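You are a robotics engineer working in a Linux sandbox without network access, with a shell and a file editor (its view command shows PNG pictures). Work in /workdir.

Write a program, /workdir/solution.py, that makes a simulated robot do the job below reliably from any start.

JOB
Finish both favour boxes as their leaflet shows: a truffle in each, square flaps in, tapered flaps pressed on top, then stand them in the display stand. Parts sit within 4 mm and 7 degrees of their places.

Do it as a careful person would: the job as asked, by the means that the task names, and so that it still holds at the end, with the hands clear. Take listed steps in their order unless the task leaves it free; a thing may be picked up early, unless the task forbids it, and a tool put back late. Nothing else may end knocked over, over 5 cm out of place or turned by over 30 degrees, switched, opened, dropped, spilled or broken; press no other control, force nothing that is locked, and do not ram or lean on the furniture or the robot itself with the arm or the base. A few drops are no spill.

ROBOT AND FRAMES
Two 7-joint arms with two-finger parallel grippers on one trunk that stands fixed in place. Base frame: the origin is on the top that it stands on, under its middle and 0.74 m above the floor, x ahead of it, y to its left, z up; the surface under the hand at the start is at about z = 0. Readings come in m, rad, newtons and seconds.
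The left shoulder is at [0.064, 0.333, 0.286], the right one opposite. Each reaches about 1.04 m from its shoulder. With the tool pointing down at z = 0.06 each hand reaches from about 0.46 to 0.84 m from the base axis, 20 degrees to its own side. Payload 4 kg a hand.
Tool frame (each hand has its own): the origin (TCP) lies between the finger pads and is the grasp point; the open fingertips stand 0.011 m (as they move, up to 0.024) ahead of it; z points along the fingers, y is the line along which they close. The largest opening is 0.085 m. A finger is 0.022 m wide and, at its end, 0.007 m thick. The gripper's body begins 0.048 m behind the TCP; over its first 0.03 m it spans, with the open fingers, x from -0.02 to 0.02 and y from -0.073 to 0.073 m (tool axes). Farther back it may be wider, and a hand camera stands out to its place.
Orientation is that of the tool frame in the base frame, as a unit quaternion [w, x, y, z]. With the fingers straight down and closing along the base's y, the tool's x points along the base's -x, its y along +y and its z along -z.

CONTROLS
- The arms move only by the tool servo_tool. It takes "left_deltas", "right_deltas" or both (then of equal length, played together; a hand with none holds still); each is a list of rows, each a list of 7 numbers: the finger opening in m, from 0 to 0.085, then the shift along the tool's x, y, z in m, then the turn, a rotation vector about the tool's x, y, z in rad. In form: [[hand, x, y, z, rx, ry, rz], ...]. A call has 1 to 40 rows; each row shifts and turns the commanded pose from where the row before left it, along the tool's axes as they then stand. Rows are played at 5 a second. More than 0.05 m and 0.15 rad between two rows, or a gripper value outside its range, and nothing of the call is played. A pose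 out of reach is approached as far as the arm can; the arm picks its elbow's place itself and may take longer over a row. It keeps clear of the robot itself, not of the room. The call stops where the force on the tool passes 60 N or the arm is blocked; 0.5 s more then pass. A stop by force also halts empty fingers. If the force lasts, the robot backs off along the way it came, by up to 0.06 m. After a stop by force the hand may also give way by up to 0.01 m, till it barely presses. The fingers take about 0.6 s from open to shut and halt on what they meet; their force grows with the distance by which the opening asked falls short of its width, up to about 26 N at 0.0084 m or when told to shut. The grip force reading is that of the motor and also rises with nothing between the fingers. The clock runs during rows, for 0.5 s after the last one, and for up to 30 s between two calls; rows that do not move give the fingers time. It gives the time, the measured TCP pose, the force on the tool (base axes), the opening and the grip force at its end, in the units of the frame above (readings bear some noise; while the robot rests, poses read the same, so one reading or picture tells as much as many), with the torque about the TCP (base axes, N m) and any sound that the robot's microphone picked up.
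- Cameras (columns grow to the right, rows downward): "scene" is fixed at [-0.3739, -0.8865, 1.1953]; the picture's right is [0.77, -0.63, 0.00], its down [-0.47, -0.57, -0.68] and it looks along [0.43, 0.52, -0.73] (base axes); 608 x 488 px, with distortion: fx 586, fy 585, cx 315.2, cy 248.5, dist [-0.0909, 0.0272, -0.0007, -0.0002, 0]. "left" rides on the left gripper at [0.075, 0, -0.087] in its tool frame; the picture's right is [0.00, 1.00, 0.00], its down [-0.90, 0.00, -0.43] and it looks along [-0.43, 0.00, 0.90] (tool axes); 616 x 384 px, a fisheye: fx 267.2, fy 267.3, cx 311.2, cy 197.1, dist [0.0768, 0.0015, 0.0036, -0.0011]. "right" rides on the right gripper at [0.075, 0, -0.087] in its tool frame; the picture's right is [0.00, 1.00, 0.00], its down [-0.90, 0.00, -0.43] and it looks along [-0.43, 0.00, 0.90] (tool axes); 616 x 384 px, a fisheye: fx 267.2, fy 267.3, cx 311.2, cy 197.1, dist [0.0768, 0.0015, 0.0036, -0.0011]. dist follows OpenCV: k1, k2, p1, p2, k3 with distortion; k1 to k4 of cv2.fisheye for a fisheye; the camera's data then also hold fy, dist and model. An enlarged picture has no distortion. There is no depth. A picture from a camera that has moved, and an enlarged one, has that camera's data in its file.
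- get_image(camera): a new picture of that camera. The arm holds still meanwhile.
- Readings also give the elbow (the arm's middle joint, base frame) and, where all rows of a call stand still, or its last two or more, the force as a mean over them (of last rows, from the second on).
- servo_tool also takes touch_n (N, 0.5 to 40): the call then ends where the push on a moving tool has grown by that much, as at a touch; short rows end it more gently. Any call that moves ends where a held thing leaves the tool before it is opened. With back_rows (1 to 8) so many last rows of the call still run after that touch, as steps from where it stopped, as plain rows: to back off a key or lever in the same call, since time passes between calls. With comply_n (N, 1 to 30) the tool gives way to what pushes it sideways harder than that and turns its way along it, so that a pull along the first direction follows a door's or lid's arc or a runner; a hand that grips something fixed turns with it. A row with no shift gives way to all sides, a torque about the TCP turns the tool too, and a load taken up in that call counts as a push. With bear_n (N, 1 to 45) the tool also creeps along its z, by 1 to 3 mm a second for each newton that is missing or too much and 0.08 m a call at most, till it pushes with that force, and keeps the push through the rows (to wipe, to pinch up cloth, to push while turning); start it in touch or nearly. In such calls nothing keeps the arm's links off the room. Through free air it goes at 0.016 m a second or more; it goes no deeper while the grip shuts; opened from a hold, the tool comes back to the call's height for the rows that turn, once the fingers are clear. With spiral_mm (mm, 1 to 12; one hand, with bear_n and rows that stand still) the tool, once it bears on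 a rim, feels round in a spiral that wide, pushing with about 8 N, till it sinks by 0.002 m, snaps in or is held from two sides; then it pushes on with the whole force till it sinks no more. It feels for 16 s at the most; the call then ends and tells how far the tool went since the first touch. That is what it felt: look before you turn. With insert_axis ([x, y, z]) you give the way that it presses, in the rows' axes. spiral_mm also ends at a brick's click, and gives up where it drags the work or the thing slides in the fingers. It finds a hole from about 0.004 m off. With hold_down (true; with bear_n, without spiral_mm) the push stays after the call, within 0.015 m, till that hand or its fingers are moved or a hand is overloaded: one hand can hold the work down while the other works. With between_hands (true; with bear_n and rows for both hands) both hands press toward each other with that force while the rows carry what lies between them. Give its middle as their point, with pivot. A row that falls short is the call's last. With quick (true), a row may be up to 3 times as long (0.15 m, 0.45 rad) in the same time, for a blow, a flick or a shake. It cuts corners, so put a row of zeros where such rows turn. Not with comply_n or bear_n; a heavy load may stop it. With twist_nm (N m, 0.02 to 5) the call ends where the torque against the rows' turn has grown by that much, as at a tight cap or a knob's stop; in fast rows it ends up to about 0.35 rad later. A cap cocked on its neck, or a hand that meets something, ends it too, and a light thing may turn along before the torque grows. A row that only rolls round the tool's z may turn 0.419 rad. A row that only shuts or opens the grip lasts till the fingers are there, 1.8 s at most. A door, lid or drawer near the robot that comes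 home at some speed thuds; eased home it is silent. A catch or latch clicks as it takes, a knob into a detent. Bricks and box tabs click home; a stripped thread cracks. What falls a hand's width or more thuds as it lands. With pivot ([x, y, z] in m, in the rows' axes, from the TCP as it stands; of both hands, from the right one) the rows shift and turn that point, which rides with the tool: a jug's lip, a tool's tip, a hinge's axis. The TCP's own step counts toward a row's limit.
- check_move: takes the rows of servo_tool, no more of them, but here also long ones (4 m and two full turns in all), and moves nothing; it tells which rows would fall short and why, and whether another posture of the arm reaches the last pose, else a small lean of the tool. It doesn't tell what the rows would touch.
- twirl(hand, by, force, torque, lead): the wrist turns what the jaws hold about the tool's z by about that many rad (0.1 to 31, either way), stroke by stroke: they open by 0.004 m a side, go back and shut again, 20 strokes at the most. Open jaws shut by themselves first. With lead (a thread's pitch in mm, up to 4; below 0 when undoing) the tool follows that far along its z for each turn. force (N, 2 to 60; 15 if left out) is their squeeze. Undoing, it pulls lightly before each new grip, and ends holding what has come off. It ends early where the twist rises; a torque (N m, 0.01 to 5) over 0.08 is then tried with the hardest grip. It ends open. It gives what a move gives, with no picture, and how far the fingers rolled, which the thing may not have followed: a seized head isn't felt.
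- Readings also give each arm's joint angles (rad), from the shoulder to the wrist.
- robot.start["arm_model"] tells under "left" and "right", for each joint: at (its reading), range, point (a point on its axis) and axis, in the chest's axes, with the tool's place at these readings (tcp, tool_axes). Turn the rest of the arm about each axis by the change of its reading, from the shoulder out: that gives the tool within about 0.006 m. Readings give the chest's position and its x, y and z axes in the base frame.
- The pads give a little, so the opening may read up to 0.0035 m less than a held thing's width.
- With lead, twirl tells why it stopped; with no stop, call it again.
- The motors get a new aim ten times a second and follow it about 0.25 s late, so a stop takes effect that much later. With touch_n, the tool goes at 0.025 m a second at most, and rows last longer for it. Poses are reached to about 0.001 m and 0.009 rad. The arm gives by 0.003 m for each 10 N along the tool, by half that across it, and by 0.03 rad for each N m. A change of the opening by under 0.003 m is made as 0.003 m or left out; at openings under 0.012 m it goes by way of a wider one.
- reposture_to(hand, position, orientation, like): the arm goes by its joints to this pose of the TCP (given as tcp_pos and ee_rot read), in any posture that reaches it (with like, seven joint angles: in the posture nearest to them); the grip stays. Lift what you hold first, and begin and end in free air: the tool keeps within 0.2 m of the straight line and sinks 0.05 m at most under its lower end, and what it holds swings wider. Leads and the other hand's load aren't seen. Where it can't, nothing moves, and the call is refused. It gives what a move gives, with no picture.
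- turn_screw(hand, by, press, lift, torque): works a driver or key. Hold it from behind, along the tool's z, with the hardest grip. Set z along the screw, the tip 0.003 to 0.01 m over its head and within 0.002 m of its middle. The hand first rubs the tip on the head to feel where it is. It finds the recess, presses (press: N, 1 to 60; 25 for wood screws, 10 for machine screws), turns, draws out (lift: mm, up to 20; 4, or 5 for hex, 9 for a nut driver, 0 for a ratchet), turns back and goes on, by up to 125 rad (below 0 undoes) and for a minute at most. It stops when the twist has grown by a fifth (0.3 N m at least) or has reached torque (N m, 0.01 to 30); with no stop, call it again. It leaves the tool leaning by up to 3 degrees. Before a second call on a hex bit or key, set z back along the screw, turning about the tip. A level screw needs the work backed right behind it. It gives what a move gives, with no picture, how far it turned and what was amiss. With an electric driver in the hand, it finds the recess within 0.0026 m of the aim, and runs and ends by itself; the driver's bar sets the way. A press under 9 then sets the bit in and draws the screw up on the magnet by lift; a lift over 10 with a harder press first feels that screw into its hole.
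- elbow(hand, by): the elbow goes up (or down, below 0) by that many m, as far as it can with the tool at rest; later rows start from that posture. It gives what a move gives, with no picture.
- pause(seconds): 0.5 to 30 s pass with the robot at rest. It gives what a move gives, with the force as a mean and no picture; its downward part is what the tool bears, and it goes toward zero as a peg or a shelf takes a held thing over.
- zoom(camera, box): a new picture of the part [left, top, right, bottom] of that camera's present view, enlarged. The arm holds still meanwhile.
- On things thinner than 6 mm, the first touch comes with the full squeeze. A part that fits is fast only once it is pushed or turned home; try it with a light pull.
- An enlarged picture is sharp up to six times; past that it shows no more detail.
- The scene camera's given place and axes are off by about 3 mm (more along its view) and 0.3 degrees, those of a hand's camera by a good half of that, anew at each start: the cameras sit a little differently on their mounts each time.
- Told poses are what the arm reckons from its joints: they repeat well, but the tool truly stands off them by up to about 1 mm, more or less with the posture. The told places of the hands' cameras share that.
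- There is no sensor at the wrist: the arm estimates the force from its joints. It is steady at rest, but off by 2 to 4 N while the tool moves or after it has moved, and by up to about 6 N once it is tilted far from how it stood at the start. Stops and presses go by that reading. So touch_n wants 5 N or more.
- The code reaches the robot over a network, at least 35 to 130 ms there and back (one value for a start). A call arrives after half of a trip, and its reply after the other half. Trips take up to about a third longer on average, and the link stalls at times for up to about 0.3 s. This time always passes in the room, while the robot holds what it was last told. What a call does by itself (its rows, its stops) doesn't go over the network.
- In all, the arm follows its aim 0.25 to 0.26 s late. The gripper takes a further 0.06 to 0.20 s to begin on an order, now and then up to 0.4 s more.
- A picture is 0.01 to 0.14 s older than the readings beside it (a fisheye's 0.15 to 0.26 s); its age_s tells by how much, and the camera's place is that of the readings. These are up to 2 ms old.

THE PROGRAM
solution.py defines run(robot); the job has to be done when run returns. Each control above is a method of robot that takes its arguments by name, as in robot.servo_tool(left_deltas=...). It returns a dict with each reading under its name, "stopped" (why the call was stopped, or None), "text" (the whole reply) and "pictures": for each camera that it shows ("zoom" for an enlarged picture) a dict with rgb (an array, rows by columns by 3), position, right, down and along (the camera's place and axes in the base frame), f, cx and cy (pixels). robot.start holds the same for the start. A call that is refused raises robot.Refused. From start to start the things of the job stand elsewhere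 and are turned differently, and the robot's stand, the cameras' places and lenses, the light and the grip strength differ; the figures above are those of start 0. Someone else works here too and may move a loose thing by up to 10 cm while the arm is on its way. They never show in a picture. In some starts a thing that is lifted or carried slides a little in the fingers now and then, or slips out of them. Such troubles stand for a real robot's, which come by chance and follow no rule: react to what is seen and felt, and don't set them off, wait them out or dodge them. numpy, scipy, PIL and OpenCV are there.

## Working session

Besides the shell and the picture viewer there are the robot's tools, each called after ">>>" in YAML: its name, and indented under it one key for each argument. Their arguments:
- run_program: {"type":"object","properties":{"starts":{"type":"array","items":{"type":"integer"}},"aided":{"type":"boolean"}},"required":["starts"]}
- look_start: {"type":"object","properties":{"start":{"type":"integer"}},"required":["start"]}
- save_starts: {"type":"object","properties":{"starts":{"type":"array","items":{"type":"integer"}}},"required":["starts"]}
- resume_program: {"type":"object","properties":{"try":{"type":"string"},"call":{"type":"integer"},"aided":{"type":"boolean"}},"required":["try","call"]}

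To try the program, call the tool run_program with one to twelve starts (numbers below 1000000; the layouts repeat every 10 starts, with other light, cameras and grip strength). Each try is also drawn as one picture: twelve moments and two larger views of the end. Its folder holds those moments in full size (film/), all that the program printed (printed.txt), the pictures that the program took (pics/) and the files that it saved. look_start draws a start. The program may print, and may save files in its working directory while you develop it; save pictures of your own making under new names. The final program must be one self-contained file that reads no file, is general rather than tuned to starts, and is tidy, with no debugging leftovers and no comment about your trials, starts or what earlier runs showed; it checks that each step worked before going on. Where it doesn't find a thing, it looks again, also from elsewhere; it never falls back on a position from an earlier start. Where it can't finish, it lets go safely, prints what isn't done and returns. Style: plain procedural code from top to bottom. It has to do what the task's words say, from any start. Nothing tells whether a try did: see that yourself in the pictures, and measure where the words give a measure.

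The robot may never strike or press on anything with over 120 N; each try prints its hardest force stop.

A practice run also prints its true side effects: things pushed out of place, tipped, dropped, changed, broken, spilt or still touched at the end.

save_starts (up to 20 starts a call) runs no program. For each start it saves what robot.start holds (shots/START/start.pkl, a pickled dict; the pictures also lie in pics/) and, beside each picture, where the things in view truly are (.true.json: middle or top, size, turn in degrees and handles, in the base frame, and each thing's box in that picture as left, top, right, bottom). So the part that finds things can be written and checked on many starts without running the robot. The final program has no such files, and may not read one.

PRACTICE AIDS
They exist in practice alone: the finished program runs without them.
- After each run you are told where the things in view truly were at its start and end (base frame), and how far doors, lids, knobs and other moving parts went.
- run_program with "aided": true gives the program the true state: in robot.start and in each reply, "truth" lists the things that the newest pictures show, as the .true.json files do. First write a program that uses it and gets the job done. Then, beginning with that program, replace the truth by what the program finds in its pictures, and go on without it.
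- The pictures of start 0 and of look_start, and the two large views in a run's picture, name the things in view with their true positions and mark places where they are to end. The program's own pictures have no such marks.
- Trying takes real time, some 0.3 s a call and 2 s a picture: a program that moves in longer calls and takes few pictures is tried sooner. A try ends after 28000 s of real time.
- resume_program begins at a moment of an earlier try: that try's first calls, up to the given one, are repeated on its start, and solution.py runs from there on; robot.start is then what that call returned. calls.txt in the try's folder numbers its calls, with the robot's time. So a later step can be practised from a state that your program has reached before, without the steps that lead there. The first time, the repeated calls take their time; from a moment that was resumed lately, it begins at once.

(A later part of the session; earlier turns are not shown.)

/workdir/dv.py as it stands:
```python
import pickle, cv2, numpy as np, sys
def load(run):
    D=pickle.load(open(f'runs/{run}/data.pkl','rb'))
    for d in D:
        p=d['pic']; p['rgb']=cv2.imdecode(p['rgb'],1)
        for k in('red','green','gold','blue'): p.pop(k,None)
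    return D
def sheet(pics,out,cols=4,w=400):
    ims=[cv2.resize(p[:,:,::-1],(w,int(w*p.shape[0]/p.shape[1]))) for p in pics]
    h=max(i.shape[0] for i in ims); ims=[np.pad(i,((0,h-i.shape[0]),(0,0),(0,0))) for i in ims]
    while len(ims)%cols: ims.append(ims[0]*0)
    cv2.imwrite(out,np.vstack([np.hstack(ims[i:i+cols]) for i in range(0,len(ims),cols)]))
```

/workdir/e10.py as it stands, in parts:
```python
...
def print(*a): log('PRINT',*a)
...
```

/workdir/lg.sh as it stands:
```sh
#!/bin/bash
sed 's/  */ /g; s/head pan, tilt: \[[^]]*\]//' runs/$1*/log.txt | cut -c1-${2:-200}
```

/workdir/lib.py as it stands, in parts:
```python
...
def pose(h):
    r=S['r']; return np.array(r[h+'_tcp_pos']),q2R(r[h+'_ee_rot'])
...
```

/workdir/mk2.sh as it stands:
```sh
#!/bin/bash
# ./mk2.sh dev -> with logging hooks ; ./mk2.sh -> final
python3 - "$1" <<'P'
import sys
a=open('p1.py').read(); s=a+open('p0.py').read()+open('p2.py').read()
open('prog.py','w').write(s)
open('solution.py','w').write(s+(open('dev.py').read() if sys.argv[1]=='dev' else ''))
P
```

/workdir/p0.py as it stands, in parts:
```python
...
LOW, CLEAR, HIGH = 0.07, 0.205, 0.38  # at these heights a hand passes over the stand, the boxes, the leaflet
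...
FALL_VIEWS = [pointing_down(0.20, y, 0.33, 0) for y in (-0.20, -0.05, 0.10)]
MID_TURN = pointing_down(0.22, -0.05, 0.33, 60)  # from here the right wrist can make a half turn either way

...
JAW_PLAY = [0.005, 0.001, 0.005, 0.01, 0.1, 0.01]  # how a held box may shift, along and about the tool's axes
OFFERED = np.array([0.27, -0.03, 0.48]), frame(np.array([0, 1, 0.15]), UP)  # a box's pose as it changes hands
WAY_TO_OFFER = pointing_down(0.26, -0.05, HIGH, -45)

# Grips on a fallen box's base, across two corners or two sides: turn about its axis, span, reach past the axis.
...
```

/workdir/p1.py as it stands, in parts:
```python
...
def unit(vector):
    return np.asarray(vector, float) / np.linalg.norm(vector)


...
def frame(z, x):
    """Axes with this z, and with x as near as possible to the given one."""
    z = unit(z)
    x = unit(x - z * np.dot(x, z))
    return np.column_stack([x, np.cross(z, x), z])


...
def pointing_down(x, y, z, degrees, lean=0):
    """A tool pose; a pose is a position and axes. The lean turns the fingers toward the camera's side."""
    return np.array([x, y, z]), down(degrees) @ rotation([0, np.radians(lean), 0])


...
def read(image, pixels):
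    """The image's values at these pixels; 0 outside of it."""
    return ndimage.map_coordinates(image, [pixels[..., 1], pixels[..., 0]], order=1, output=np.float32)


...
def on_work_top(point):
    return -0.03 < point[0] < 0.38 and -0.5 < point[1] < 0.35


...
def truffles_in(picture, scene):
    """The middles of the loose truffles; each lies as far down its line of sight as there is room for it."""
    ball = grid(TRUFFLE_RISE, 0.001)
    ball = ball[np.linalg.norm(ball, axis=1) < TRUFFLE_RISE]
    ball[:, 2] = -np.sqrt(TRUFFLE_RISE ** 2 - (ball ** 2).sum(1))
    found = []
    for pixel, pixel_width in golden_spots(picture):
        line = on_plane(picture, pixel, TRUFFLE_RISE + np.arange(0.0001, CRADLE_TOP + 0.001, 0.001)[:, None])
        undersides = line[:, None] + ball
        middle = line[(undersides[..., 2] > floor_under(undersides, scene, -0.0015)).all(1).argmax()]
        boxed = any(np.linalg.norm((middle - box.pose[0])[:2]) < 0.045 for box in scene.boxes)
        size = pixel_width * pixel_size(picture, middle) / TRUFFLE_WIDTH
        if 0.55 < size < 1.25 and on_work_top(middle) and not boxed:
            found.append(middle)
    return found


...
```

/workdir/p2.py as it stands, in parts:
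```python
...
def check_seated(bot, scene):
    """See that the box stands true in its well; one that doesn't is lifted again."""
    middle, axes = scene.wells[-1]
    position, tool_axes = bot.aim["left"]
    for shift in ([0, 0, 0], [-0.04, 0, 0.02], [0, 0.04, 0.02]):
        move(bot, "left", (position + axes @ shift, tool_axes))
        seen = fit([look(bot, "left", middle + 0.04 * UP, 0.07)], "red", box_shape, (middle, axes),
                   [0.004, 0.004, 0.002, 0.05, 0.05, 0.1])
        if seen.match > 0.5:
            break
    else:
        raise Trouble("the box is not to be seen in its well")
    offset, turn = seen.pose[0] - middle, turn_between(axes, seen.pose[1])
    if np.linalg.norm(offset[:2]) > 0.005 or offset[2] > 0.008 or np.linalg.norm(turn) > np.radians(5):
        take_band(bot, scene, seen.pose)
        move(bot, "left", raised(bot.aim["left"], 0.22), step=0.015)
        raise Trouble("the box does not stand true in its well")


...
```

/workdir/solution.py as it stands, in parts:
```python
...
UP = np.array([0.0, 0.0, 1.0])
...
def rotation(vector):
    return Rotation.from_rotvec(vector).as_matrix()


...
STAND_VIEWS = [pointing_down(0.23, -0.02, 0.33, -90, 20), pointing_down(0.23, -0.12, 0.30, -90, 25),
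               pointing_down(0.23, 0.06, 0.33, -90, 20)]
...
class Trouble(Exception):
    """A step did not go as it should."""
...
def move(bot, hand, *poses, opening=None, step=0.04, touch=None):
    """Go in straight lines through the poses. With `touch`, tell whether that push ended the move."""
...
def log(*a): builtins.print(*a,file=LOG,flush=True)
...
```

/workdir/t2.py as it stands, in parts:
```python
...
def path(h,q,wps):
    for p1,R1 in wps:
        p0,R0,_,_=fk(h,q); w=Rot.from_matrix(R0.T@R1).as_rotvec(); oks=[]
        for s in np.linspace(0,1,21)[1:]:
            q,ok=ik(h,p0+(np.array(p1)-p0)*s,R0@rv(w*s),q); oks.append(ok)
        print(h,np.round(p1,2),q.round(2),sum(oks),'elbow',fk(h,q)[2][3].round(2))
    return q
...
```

View /workdir/v.png

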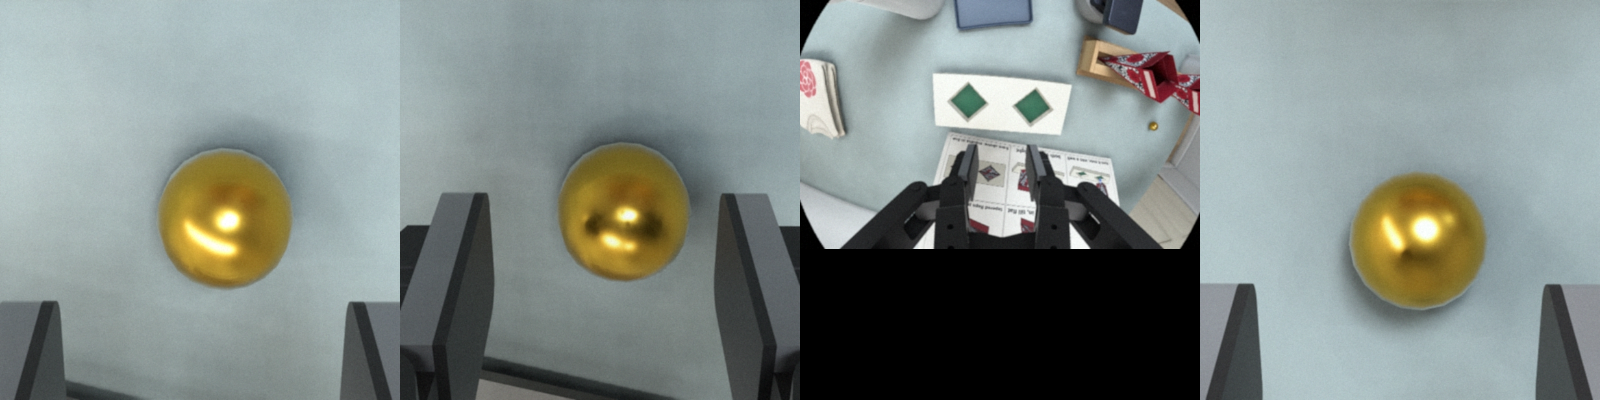

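```bash
cd /workdir && python3 - <<'P'
s=open('p1.py').read()
s=s.replace('''    """The middles of the loose truffles; each lies as far down its line of sight as there is room for it."""
''','''    """The middles of the loose truffles seen steeply; each lies as far down its line of sight as it has room."""
''')
s=s.replace('''        if 0.55 < size < 1.25 and on_work_top(middle) and not boxed:
''','''        steep = unit(picture["position"] - middle)[2] > 0.72
        if 0.55 < size < 1.25 and steep and on_work_top(middle) and not boxed:
''')
open('p1.py','w').write(s)
P
./mk2.sh && python3 - <<'P'
# how steep are the usual sightings?
from dv import *
import glob,numpy as np,os
v=[]
for r in sorted(glob.glob('runs/03[013]_*')):
    for d in load(os.path.basename(r))[:14]:
        if d['tag']=='search_truffles':
            for t in d['K']['wrapped truffle']:
                if t['centre'][2]<0.03:
                    e=d['pic']['position']-np.array(t['centre']); v.append(e[2]/np.linalg.norm(e))
print(len(v),np.round(np.sort(v)[:8],2))
P
awk 'length>120' solution.py; python3 -m pyflakes solution.py 2>&1 | head; wc -l solution.py
```

```text
48 [0.94 0.94 0.95 0.95 0.95 0.95 0.96 0.96]
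python3.13: No module named pyflakes
1246 solution.py
```

```bash
cd /workdir && cat > e11.py <<'P'

# ---- practice: things that seem moved, a bad seating, and giving up
def print(*a): log('PRINT',*a)
M={'mode':None,'n':0,'once':set()}
def once(k):
    if k in M['once']: return False
    M['once'].add(k); log('PRINT FAKE',k); return True
_connect=connect
def connect(robot):
    y=[x['centre'][1] for x in robot.start['truth'] if x['name']=='display stand'][0]
    M['mode']={-0.188:'moved',-0.147:'left',-0.17:'right',-0.251:'seat'}[y]
    return _connect(robot)
def shifted(scene,d):
    for b in scene.boxes: b.pose=(b.pose[0]+d,b.pose[1])
_fs=fold_squares
def fold_squares(bot,scene,i):
    if M['mode']=='moved' and once('cradle'): shifted(scene,np.array([0.04,-0.06,0]))
    return _fs(bot,scene,i)
_cal=calibrate
def calibrate(bot,scene,hand,v):
    _cal(bot,scene,hand,v)
    if M['mode']=='moved' and hand=='left': once('cradle left'); shifted(scene,np.array([0.05,-0.08,0]))
_seat=seat_box
def seat_box(bot,scene):
    if M['mode']=='moved' and once(('stand',len(scene.wells))): scene.wells=[(p+[0.03,0.07*(len(scene.wells)-1.5)*2,0],a) for p,a in scene.wells]
    if M['mode']=='left': move(bot,'left',STAND_VIEWS[0]); raise Trouble('fake')
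    M['n']=0
    return _seat(bot,scene)
_well=well_in
def well_in(picture,well):
    r=_well(picture,well); M['n']+=1
    if M['mode']=='seat' and M['n']==2:
        if once('far off'): r.pose=(r.pose[0]+[0.009,0.009,0],r.pose[1])
        elif once('off'): r.pose=(r.pose[0]+[0.003,0.003,0],r.pose[1]@rotation(UP*0.15))
        elif once('ok'): pass
        elif once('high'): r.pose=(r.pose[0]+[0.004,-0.005,0.004],r.pose[1])
    return r
_tb=take_band
def take_band(bot,scene,box):
    if M['mode']=='right': raise Trouble('fake')
    return _tb(bot,scene,box)
P
./mk2.sh dev && cat e11.py >> solution.py && python3 -c "import solution" && echo ok
```

```text
ok
```

>>> run_program:
  starts: [0,1,2,4]
  aided: true

```text
start 0: the program ran to its end; ended at 410 s after 263 calls; force stops 0; side effects: none; picture: runs/035_start0/film.png
truly, at the start (base frame, m): display stand middle [0.209, -0.188, 0.011], turned -84.0 degrees; favour box middle [0.11, 0.181, 0.07], turned -87.0 degrees; wrapped truffle middle [0.079, -0.161, 0.015], turned -96.0 degrees; favour box middle [0.116, 0.051, 0.07], turned -87.0 degrees; wrapped truffle middle [0.041, -0.249, 0.015], turned 18.0 degrees; folded cream t-shirt middle [0.312, -0.655, 0.031], turned -89.0 degrees; folded cream t-shirt middle [0.315, -0.651, 0.01], turned -91.0 degrees; favour box leaflet middle [0.412, 0.061, 0.133], turned -89.0 degrees; second favour box back square flap middle [0.135, 0.035, 0.143], turned to 6.0 degrees (shut 90.0, open 6.0); second favour box back tapered flap middle [0.136, 0.072, 0.143], turned to -15.0 degrees (shut 90.0, open -15.0); second favour box front tapered flap middle [0.098, 0.03, 0.144], turned to -16.0 degrees (shut 90.0, open -16.0); second favour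 box front square flap middle [0.1, 0.067, 0.144], turned to 5.0 degrees (shut 90.0, open 5.0); first favour box back square flap middle [0.129, 0.165, 0.143], turned to 6.0 degrees (shut 90.0, open 6.0); first favour box front tapered flap middle [0.093, 0.16, 0.144], turned to -16.0 degrees (shut 90.0, open -16.0); first favour box back tapered flap middle [0.131, 0.202, 0.143], turned to -15.0 degrees (shut 90.0, open -15.0); first favour box front square flap middle [0.094, 0.197, 0.144], turned to 5.0 degrees (shut 90.0, open 5.0)
truly, at the end (base frame, m): display stand middle [0.209, -0.188, 0.011], turned -84.0 degrees; favour box middle [0.202, -0.125, 0.073], turned 96.0 degrees; favour box middle [0.216, -0.254, 0.073], turned 96.0 degrees; folded cream t-shirt middle [0.312, -0.655, 0.031], turned -89.0 degrees; folded cream t-shirt middle [0.315, -0.651, 0.01], turned -91.0 degrees
truly, parts that move: second favour box back square flap turns from 90 (shut) to 6 (open) degrees: 6 at the start, 6 to 90.1 on the way, 89.6 at the end; second favour box back tapered flap turns from 90 (shut) to -15 (open) degrees: -15 at the start, -15.1 to 90 on the way, 89.7 at the end; second favour box front tapered flap turns from 90 (shut) to -16 (open) degrees: -16 at the start, -16.6 to 90.4 on the way, 89.7 at the end; second favour box front square flap turns from 90 (shut) to 5 (open) degrees: 5 at the start, 5 to 91 on the way, 90.7 at the end; first favour box back square flap turns from 90 (shut) to 6 (open) degrees: 6 at the start, 6 to 91 on the way, 89.7 at the end; first favour box front tapered flap turns from 90 (shut) to -16 (open) degrees: -16 at the start, -17.5 to 90.4 on the way, 89.7 at the end; first favour box back tapered flap turns from 90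 (shut) to -15 (open) degrees: -15 at the start, -17.1 to 90.5 on the way, 89.7 at the end; first favour box front square flap turns from 90 (shut) to 5 (open) degrees: 5 at the start, 5 to 91 on the way, 89.7 at the end

start 1: the program ran to its end; ended at 351 s after 207 calls; force stops 0; side effects: none; picture: runs/035_start1/film.png
truly, at the start (base frame, m): display stand middle [0.25, -0.147, 0.011], turned -85.0 degrees; favour box middle [0.113, 0.193, 0.07], turned -88.0 degrees; wrapped truffle middle [0.07, -0.144, 0.015], turned 148.0 degrees; favour box middle [0.118, 0.063, 0.07], turned -88.0 degrees; wrapped truffle middle [0.099, -0.229, 0.015], turned 109.0 degrees; favour box leaflet middle [0.436, -0.043, 0.133], turned -91.0 degrees; second favour box back square flap middle [0.137, 0.047, 0.143], turned to 6.0 degrees (shut 90.0, open 6.0); second favour box back tapered flap middle [0.139, 0.084, 0.143], turned to -15.0 degrees (shut 90.0, open -15.0); second favour box front tapered flap middle [0.101, 0.042, 0.144], turned to -16.0 degrees (shut 90.0, open -16.0); second favour box front square flap middle [0.103, 0.079, 0.144], turned to 5.0 degrees (shut 90.0, open 5.0); first favour box back square flap middle [0.132, 0.177, 0.143], turned to 6.0 degrees (shut 90.0, open 6.0); first favour box back tapered flap middle [0.134, 0.214, 0.143], turned to -15.0 degrees (shut 90.0, open -15.0); first favour box front tapered flap middle [0.095, 0.172, 0.144], turned to -16.0 degrees (shut 90.0, open -16.0); folded cream t-shirt middle [0.312, -0.655, 0.031], turned -89.0 degrees; first favour box front square flap middle [0.097, 0.209, 0.144], turned to 5.0 degrees (shut 90.0, open 5.0); folded cream t-shirt middle [0.315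, -0.651, 0.01], turned -91.0 degrees
truly, at the end (base frame, m): display stand middle [0.25, -0.147, 0.011], turned -85.0 degrees; favour box middle [0.113, 0.194, 0.07], turned -87.0 degrees; favour box middle [0.254, -0.212, 0.073], turned 97.0 degrees; wrapped truffle middle [0.258, -0.203, 0.023], turned -130.0 degrees; folded cream t-shirt middle [0.312, -0.655, 0.031], turned -89.0 degrees; folded cream t-shirt middle [0.315, -0.651, 0.01], turned -91.0 degrees; first favour box back tapered flap middle [0.124, 0.203, 0.131], turned to 89.6 degrees (shut 90.0, open -15.0); first favour box front square flap middle [0.107, 0.202, 0.131], turned to 90.7 degrees (shut 90.0, open 5.0); first favour box back square flap middle [0.124, 0.186, 0.13], turned to 89.6 degrees (shut 90.0, open 6.0); first favour box front tapered flap middle [0.107, 0.185, 0.132], turned to 89.6 degrees (shut 90.0, open -16.0)
truly, parts that move: second favour box back square flap turns from 90 (shut) to 6 (open) degrees: 6 at the start, 6 to 90.1 on the way, 89.6 at the end; second favour box back tapered flap turns from 90 (shut) to -15 (open) degrees: -15 at the start, -15.9 to 89.7 on the way, 89.7 at the end; second favour box front tapered flap turns from 90 (shut) to -16 (open) degrees: -16 at the start, -16.9 to 90.4 on the way, 89.7 at the end; second favour box front square flap turns from 90 (shut) to 5 (open) degrees: 5 at the start, 5 to 91 on the way, 90.7 at the end; first favour box back square flap turns from 90 (shut) to 6 (open) degrees: 6 at the start, 6 to 90.1 on the way, 89.6 at the end; first favour box back tapered flap turns from 90 (shut) to -15 (open) degrees: -15 at the start, -15.1 to 89.6 on the way, 89.6 at the end; first favour box front tapered flap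 turns from 90 (shut) to -16 (open) degrees: -16 at the start, -16.6 to 90.4 on the way, 89.6 at the end; first favour box front square flap turns from 90 (shut) to 5 (open) degrees: 5 at the start, 5 to 91 on the way, 90.7 at the end

start 2: the program ran to its end; ended at 379 s after 215 calls; force stops 0; side effects: none; picture: runs/035_start2/film.png
truly, at the start (base frame, m): display stand middle [0.249, -0.17, 0.011], turned -91.0 degrees; favour box middle [0.122, 0.191, 0.07], turned -94.0 degrees; wrapped truffle middle [0.117, -0.179, 0.015], turned -80.0 degrees; favour box middle [0.113, 0.061, 0.07], turned -94.0 degrees; wrapped truffle middle [0.118, -0.231, 0.015], turned -156.0 degrees; favour box leaflet middle [0.44, -0.027, 0.133], turned -89.0 degrees; second favour box back square flap middle [0.13, 0.044, 0.143], turned to 6.0 degrees (shut 90.0, open 6.0); second favour box back tapered flap middle [0.136, 0.079, 0.143], turned to -15.0 degrees (shut 90.0, open -15.0); second favour box front tapered flap middle [0.093, 0.042, 0.144], turned to -16.0 degrees (shut 90.0, open -16.0); second favour box front square flap middle [0.099, 0.079, 0.144], turned to 5.0 degrees (shut 90.0, open 5.0); first favour box back square flap middle [0.139, 0.173, 0.143], turned to 6.0 degrees (shut 90.0, open 6.0); first favour box back tapered flap middle [0.145, 0.209, 0.143], turned to -15.0 degrees (shut 90.0, open -15.0); first favour box front tapered flap middle [0.102, 0.172, 0.144], turned to -16.0 degrees (shut 90.0, open -16.0); folded cream t-shirt middle [0.312, -0.655, 0.031], turned -89.0 degrees; first favour box front square flap middle [0.108, 0.208, 0.144], turned to 5.0 degrees (shut 90.0, open 5.0); folded cream t-shirt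 middle [0.315, -0.651, 0.01], turned -91.0 degrees
truly, at the end (base frame, m): display stand middle [0.249, -0.17, 0.011], turned -91.0 degrees; favour box middle [0.12, 0.19, 0.07], turned -94.0 degrees; favour box middle [0.113, 0.065, 0.07], turned -95.0 degrees; wrapped truffle middle [0.112, 0.04, 0.072], turned -58.0 degrees; folded cream t-shirt middle [0.312, -0.655, 0.031], turned -89.0 degrees; folded cream t-shirt middle [0.315, -0.651, 0.01], turned -91.0 degrees; first favour box back tapered flap middle [0.128, 0.199, 0.132], turned to 89.6 degrees (shut 90.0, open -15.0); first favour box front square flap middle [0.111, 0.199, 0.131], turned to 89.6 degrees (shut 90.0, open 5.0); first favour box back square flap middle [0.126, 0.182, 0.131], turned to 90.8 degrees (shut 90.0, open 6.0); first favour box front tapered flap middle [0.109, 0.182, 0.131], turned to 89.6 degrees (shut 90.0, open -16.0)
truly, parts that move: second favour box back square flap turns from 90 (shut) to 6 (open) degrees: 6 at the start, 6 to 90.1 on the way, 89.6 at the end; second favour box back tapered flap turns from 90 (shut) to -15 (open) degrees: -15 at the start, -17.2 to 89.6 on the way, 89.6 at the end; second favour box front tapered flap turns from 90 (shut) to -16 (open) degrees: -16 at the start, -16.9 to 90.4 on the way, 89.6 at the end; second favour box front square flap turns from 90 (shut) to 5 (open) degrees: 5 at the start, 5 to 91 on the way, 90.7 at the end; first favour box back square flap turns from 90 (shut) to 6 (open) degrees: 6 at the start, 6 to 91 on the way, 90.8 at the end; first favour box back tapered flap turns from 90 (shut) to -15 (open) degrees: -15 at the start, -15.9 to 90.3 on the way, 89.6 at the end; first favour box front tapered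 flap turns from 90 (shut) to -16 (open) degrees: -16 at the start, -16 to 90.3 on the way, 89.6 at the end; first favour box front square flap turns from 90 (shut) to 5 (open) degrees: 5 at the start, 5 to 90 on the way, 89.6 at the end

start 4: the program ran to its end; ended at 382 s after 240 calls; force stops 0; side effects: none; picture: runs/035_start4/film.png
truly, at the start (base frame, m): display stand middle [0.247, -0.251, 0.011], turned -83.0 degrees; favour box middle [0.152, 0.176, 0.07], turned -93.0 degrees; wrapped truffle middle [0.031, -0.179, 0.015], turned 20.0 degrees; favour box middle [0.146, 0.046, 0.07], turned -93.0 degrees; wrapped truffle middle [0.114, -0.265, 0.011], turned -160.0 degrees; favour box leaflet middle [0.444, -0.047, 0.133], turned -94.0 degrees; second favour box back square flap middle [0.164, 0.029, 0.143], turned to 6.0 degrees (shut 90.0, open 6.0); second favour box back tapered flap middle [0.169, 0.065, 0.143], turned to -15.0 degrees (shut 90.0, open -15.0); second favour box front tapered flap middle [0.127, 0.027, 0.144], turned to -16.0 degrees (shut 90.0, open -16.0); second favour box front square flap middle [0.132, 0.063, 0.144], turned to 5.0 degrees (shut 90.0, open 5.0); first favour box back square flap middle [0.17, 0.159, 0.143], turned to 6.0 degrees (shut 90.0, open 6.0); first favour box back tapered flap middle [0.175, 0.195, 0.143], turned to -15.0 degrees (shut 90.0, open -15.0); first favour box front tapered flap middle [0.133, 0.157, 0.144], turned to -16.0 degrees (shut 90.0, open -16.0); first favour box front square flap middle [0.138, 0.193, 0.144], turned to 5.0 degrees (shut 90.0, open 5.0); box cradle middle [0.148, 0.111, 0.029], turned -93.0 degrees; folded cream t-shirt middle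 [0.312, -0.655, 0.031], turned -89.0 degrees
truly, at the end (base frame, m): display stand middle [0.247, -0.251, 0.011], turned -83.0 degrees; favour box middle [0.239, -0.187, 0.073], turned 97.0 degrees; favour box middle [0.254, -0.318, 0.077], turned 98.0 degrees; wrapped truffle middle [0.252, -0.317, 0.026], turned -179.0 degrees; folded cream t-shirt middle [0.312, -0.655, 0.031], turned -89.0 degrees; folded cream t-shirt middle [0.315, -0.651, 0.01], turned -91.0 degrees
truly, parts that move: second favour box back square flap turns from 90 (shut) to 6 (open) degrees: 6 at the start, 6 to 90.2 on the way, 89.6 at the end; second favour box back tapered flap turns from 90 (shut) to -15 (open) degrees: -15 at the start, -16 to 90.2 on the way, 89.6 at the end; second favour box front tapered flap turns from 90 (shut) to -16 (open) degrees: -16 at the start, -16 to 90.4 on the way, 89.6 at the end; second favour box front square flap turns from 90 (shut) to 5 (open) degrees: 5 at the start, 5 to 91 on the way, 90.7 at the end; first favour box back square flap turns from 90 (shut) to 6 (open) degrees: 6 at the start, 6 to 90.1 on the way, 89.6 at the end; first favour box back tapered flap turns from 90 (shut) to -15 (open) degrees: -15 at the start, -22.6 to 89.9 on the way, 89.7 at the end; first favour box front tapered flap turns from 90 (shut) to -16 (open) degrees: -16 at the start, -16 to 90.4 on the way, 89.7 at the end; first favour box front square flap turns from 90 (shut) to 5 (open) degrees: 5 at the start, 5 to 91 on the way, 90.7 at the end
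```

```bash
cd /workdir && for d in runs/035_*; do echo "== $d"; grep -E "PRINT|STOP|Error|Trouble|MOVED.*(cradle|stand|tray|leaflet)|leant|thud|check_seated" $d/log.txt | grep -v "as much as" | sed 's/  */ /g; s/PRINT//; s/ err base.*//' | uniq -c | sed 's/^ *1 //' | tr '\n' '|' | cut -c1-1100; echo; done
```

```text
== runs/035_start0
 FAKE cradle left| FAKE cradle| FAKE ('stand', 2)| Trying again: the well is no longer in its place.| fit 50 check_seated 0.96 [ 214.3 -256.5 12.8] -84.3| FAKE ('stand', 1)| Trying again: the well is no longer in its place.| fit 62 check_seated 0.96 [ 201.2 -127.8 12.5] -84.1| Both boxes are filled, closed and standing in the stand.|

== runs/035_start1
      5  Trying again: fake.| Stopping: fake. Not done: standing the boxes.|

== runs/035_start2
      5  Trying again: fake.| Stopping: fake. Not done: standing the boxes.|

== runs/035_start4
 FAKE far off| fit 36 check_seated 0.24 [ 264.1 -304.6 10.7] -85.8| fit 37 check_seated 0.20 [ 266.5 -299.8 10.3] -87.1| fit 38 check_seated 0.56 [ 263.5 -307.8 11. ] -83.3| FAKE off| fit 47 check_seated 0.90 [ 239.8 -186.2 8.6] -82.0| Trying again: the box does not stand true in its well.| FAKE ok| fit 52 check_seated 0.91 [ 240.5 -186.4 8.6] -83.4| Both boxes are filled, closed and standing in the stand.|
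```

```bash
cd /workdir && grep -h "check_seated" runs/0{1[3-9],20,27,29,30,31,33}_*/log.txt 2>/dev/null | awk '{print $4}' | sort | tr '\n' ' ' | cut -c1-300; echo; python3 - <<'P'
import re,glob
out=[]
for f in sorted(glob.glob('runs/0[23]*/log.txt')):
    L=open(f).read().split('\n')
    for i,l in enumerate(L):
        if 'well_in' in l:
            mv=[x for x in L[i+1:i+8] if re.match(r'\d+ t\d+ l',x) or 'held' in x]
            if len(mv)>=2 and 'held' not in mv[0] and 'held' not in mv[1] and 'as much' in mv[1]:
                z=lambda s:float(re.search(r'\[(.*?)\]',s)[1].split()[2])
                out.append((round(z(mv[1])-z(mv[0])+20,1),f.split('/')[1]))
out.sort(); print(len(out),out[:3],out[len(out)//2],out[-6:])
P
./lg.sh 035_start4 150 | grep -A8 "FAKE far off"; ./lg.sh 035_start4 200 | grep -A9 "FAKE off" | cut -c1-200
```

```text
 0.76 0.81 0.82 0.83 0.83 0.84 0.85 0.86 0.87 0.88 0.89 0.89 0.90 0.90 0.90 0.90 0.90 0.90 0.90 0.91 0.91 0.91 0.91 0.91 0.91 0.91 0.91 0.91 0.92 0.92 0.92 0.92 0.93 0.93 0.93 0.94 0.94 0.94 0.94 0.94 0.94 0.95 0.95 0.95 0.95 0.95 0.95 0.95 0.95 0.95 0.95 0.95 0.95 0.95 0.95 0.95 0.95 0.95 0.95 0.95

41 [(-7.1, '033_start76'), (-7.0, '033_start76'), (-4.8, '020_start54')] (0.3, '033_start70') [(1.9, '031_start79'), (2.9, '030_start73'), (4.0, '020_start64'), (7.1, '035_start4'), (7.2, '035_start4'), (13.2, '020_start64')]
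PRINT FAKE far off
173 t274 l [ 265.7 -303.2 160.4] F [-0.4 -1.6 0. ] w1.2 g36 [ 0.9 0.8 -0.7 1.3 0.6 0.8 -0.2]
 MOVED favour box [0.266, -0.306, 0.096] 97.0 -> [0.266, -0.307, 0.083] 97.0 0
174 t277 l [ 265.9 -303.5 147.6] F [-0.8 -0.9 1.6] w1.2 g36 [ 0.9 0.9 -0.7 1.3 0.6 0.8 -0.2] stopped in row 10 (left hand): the force on the tool chan
 MOVED favour box [0.266, -0.307, 0.083] 97.0 -> [0.259, -0.314, 0.08] 97.0 9
175 t278 l [ 265.9 -303.5 147.5] F [-0.7 -0.9 0.7] w30.0 g0 [ 0.9 0.9 -0.7 1.3 0.6 0.8 -0.2]
 MOVED favour box [0.259, -0.314, 0.08] 97.0 -> [0.254, -0.318, 0.077] 98.0 13
176 t280 l [ 265.8 -303.3 199.7] F [-0.7 -0.4 -0.2] w30.0 g0 [ 0.9 0.8 -0.7 1.3 0.5 0.9 -0.1]
177 t282 l [ 265.8 -303.2 199.4] F [-0.9 -0.3 0. ] w30.0 g0 [ 0.9 0.8 -0.7 1.3 0.5 0.9 -0.1]
PRINT FAKE off
215 t344 l [ 242.6 -180.9 160.8] F [-0.9 0.2 -1.2] w1.2 g36 [ 0.8 0.6 -0.6 1.8 0.6 0.6 -0.4]
 MOVED favour box [0.243, -0.184, 0.096] 105.0 -> [0.244, -0.184, 0.083] 105.0 1
216 t347 l [ 243.6 -180.9 147.9] F [-0.8 -0.4 1.1] w1.2 g36 [ 0.8 0.6 -0.6 1.8 0.6 0.5 -0.4] stopped in row 9 (left hand): the force on the tool changed by as much as was asked; the commanded pose now
 MOVED favour box [0.244, -0.184, 0.083] 105.0 -> [0.236, -0.184, 0.079] 105.0 7
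217 t348 l [ 243.6 -180.9 147.9] F [-0.8 -0.5 0.5] w30.0 g0 [ 0.8 0.6 -0.6 1.8 0.6 0.5 -0.4]
 MOVED favour box [0.236, -0.184, 0.079] 105.0 -> [0.238, -0.187, 0.073] 98.0 0
218 t350 l [ 242.6 -180.7 200. ] F [-0.7 -1.2 -0.2] w30.0 g0 [ 0.8 0.5 -0.7 1.7 0.5 0.7 -0.3]
219 t351 l [ 242.5 -180.6 199.8] F [-0.8 -1.2 -0.1] w30.0 g0 [ 0.8 0.5 -0.7 1.7 0.5 0.7 -0.3]
 fit 47 check_seated 0.90 [ 239.8 -186.2 8.6] -82.0 err base [ 1. 0.8 -3.1] mouth [-0.1 1.9 -3.2] roll -1.1 [90.7, 89.6, 89.7, 89.7]
```

```bash
cd /workdir && ./lg.sh 020_start64 170 | grep -E "well_in|held|PRINT|check_seated|as much" | tail -20 | sed 's/stopped in row.*//; s/\[9[01].*//; s/\[89.*//' | cut -c1-150
```

```text
 fit 33 well_in 0.67 [ 253.5 -315.4 11. ] -82.6 [([0.247, -0.251, 0.011], -83.0)]
 held 34 left [-0.5 1.7 -1.3] [-0. 0.9 0.1] match 0.96 err base [-1.4 0.3 -0.8] mouth [-1. -0.5 -0.8] roll -0.0 
 fit 35 well_in 0.60 [ 253.8 -315.5 11. ] -82.7 [([0.247, -0.251, 0.011], -83.0)]
174 t269 l [ 255. -311.2 153.5] F [ 2. -0.3 -0.4] w1.3 g21 [ 0.9 0.8 -0.6 1.3 0.5 0.8 -0.2] 
PRINT Trying again: the box did not sink into the well.
 held SLID 36 left [0.9 2. 5.2] [-0. -1. 0.1] match 0.96 err base [-1.7 0. -1.2] mouth [-1.4 -0.9 -1.1] roll -0.2 
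 fit 37 well_in 0.66 [ 253.6 -315.6 11. ] -82.6 [([0.247, -0.251, 0.011], -83.0)]
 held SLID 38 left [0.6 1.7 5.2] [-0. -1. 0.2] match 0.96 err base [-1.3 0.2 -0.9] mouth [-1. 0.3 -0.9] roll 0.5 
 fit 39 well_in 0.62 [ 253.9 -315.6 11. ] -82.6 [([0.247, -0.251, 0.011], -83.0)]
184 t282 l [ 254.8 -313.1 151.1] F [1.8 0.4 3.9] w1.3 g22 [ 1. 0.8 -0.5 1.3 0.5 0.8 -0.1] 
 fit 40 check_seated 0.95 [ 253.4 -316.4 11. ] -82.7 err base [-1.6 0.1 -0.7] mouth [-1.2 0. -0.7] roll -0.2 
 held 42 right [-0.6 -0.2 1.4] [-2. 0.3 -0.1] match 0.90 err base [-0.6 1.7 -1.8] mouth [-0.5 1.6 -1.8] roll 0.1 
 held 43 right [0.3 0.7 1.6] [-2.2 0.2 -0. ] match 0.90 err base [-0.3 1.2 0.4] mouth [ 0.3 1.4 -0.4] roll -0.2 
 held 45 left [-0.1 1.7 -1. ] [0. 0.8 0.1] match 0.96 err base [-1.5 0.3 -0.9] mouth [-1.6 0.5 -0.9] roll -0.6 
 fit 46 well_in 0.67 [ 237.3 -186.5 11. ] -82.6 [([0.247, -0.251, 0.011], -83.0)]
 held 47 left [ 0.2 1.8 -1.6] [0. 0.7 0.2] match 0.96 err base [-1.7 0.1 -0.6] mouth [-2.1 -0.6 -0.6] roll -0.1 
 fit 48 well_in 0.58 [ 237.3 -186.6 11. ] -82.6 [([0.247, -0.251, 0.011], -83.0)]
222 t350 l [ 238.4 -181.9 140.4] F [1.9 1.5 2.4] w1.3 g22 [ 0.8 0.6 -0.6 1.8 0.5 0.5 -0.2] 
 fit 49 check_seated 0.95 [ 237.2 -186.9 11.6] -82.7 err base [-1.5 0.1 -0.2] mouth [-1.1 -0.1 -0.2] roll 0.6 
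PRINT Both boxes are filled, closed and standing in the stand.
```

```bash
cd /workdir && python3 - <<'P'
s=open('p2.py').read()
s=s.replace('''                   [0.004, 0.004, 0.002, 0.05, 0.05, 0.1])
        if seen.match > 0.5:''','''                   [0.004, 0.004, 0.002, 0.05, 0.05, 0.1])
        if seen.match > 0.65:''')
open('p2.py','w').write(s)
s=open('p0.py').read()
s=s.replace('''OFFERED = np.array([0.27, -0.03, 0.48]), frame(np.array([0, 1, 0.15]), UP)  # a box's pose as it changes hands
WAY_TO_OFFER = pointing_down(0.26, -0.05, HIGH, -45)
''','''OFFERED = np.array([0.27, -0.03, 0.48]), frame(np.array([0, 1, 0.15]), UP)  # a box's pose as it changes hands
''').replace('''MID_TURN = pointing''','''WAY_TO_OFFER = pointing_down(0.26, -0.05, HIGH, -45)
MID_TURN = pointing''')
open('p0.py','w').write(s)
P
./mk2.sh && awk 'length>120' solution.py; python3 - <<'P'
import ast,re
src=open('/workdir/solution.py').read(); t=ast.parse(src)
names=[n.name for n in t.body if isinstance(n,(ast.FunctionDef,ast.ClassDef))]
for n in t.body:
    if isinstance(n,ast.Assign):
        for x in ast.walk(n.targets[0]):
            if isinstance(x,ast.Name): names.append(x.id)
print('unused:',[n for n in names if len(re.findall(r'\b'+n+r'\b',src))<2])
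for f in t.body:
    if isinstance(f,ast.FunctionDef):
        loads={x.id for x in ast.walk(f) if isinstance(x,ast.Name) and isinstance(x.ctx,ast.Load)}
        st={x.id for x in ast.walk(f) if isinstance(x,ast.Name) and isinstance(x.ctx,ast.Store)}|{a.arg for a in f.args.args}
        u=st-loads-{'_'}
        if u: print(f.name,u)
P
cp p0.py p0_v5.py; cp p1.py p1_v5.py; cp p2.py p2_v5.py; cp solution.py cand_v2.py
```

```text
unused: []
```

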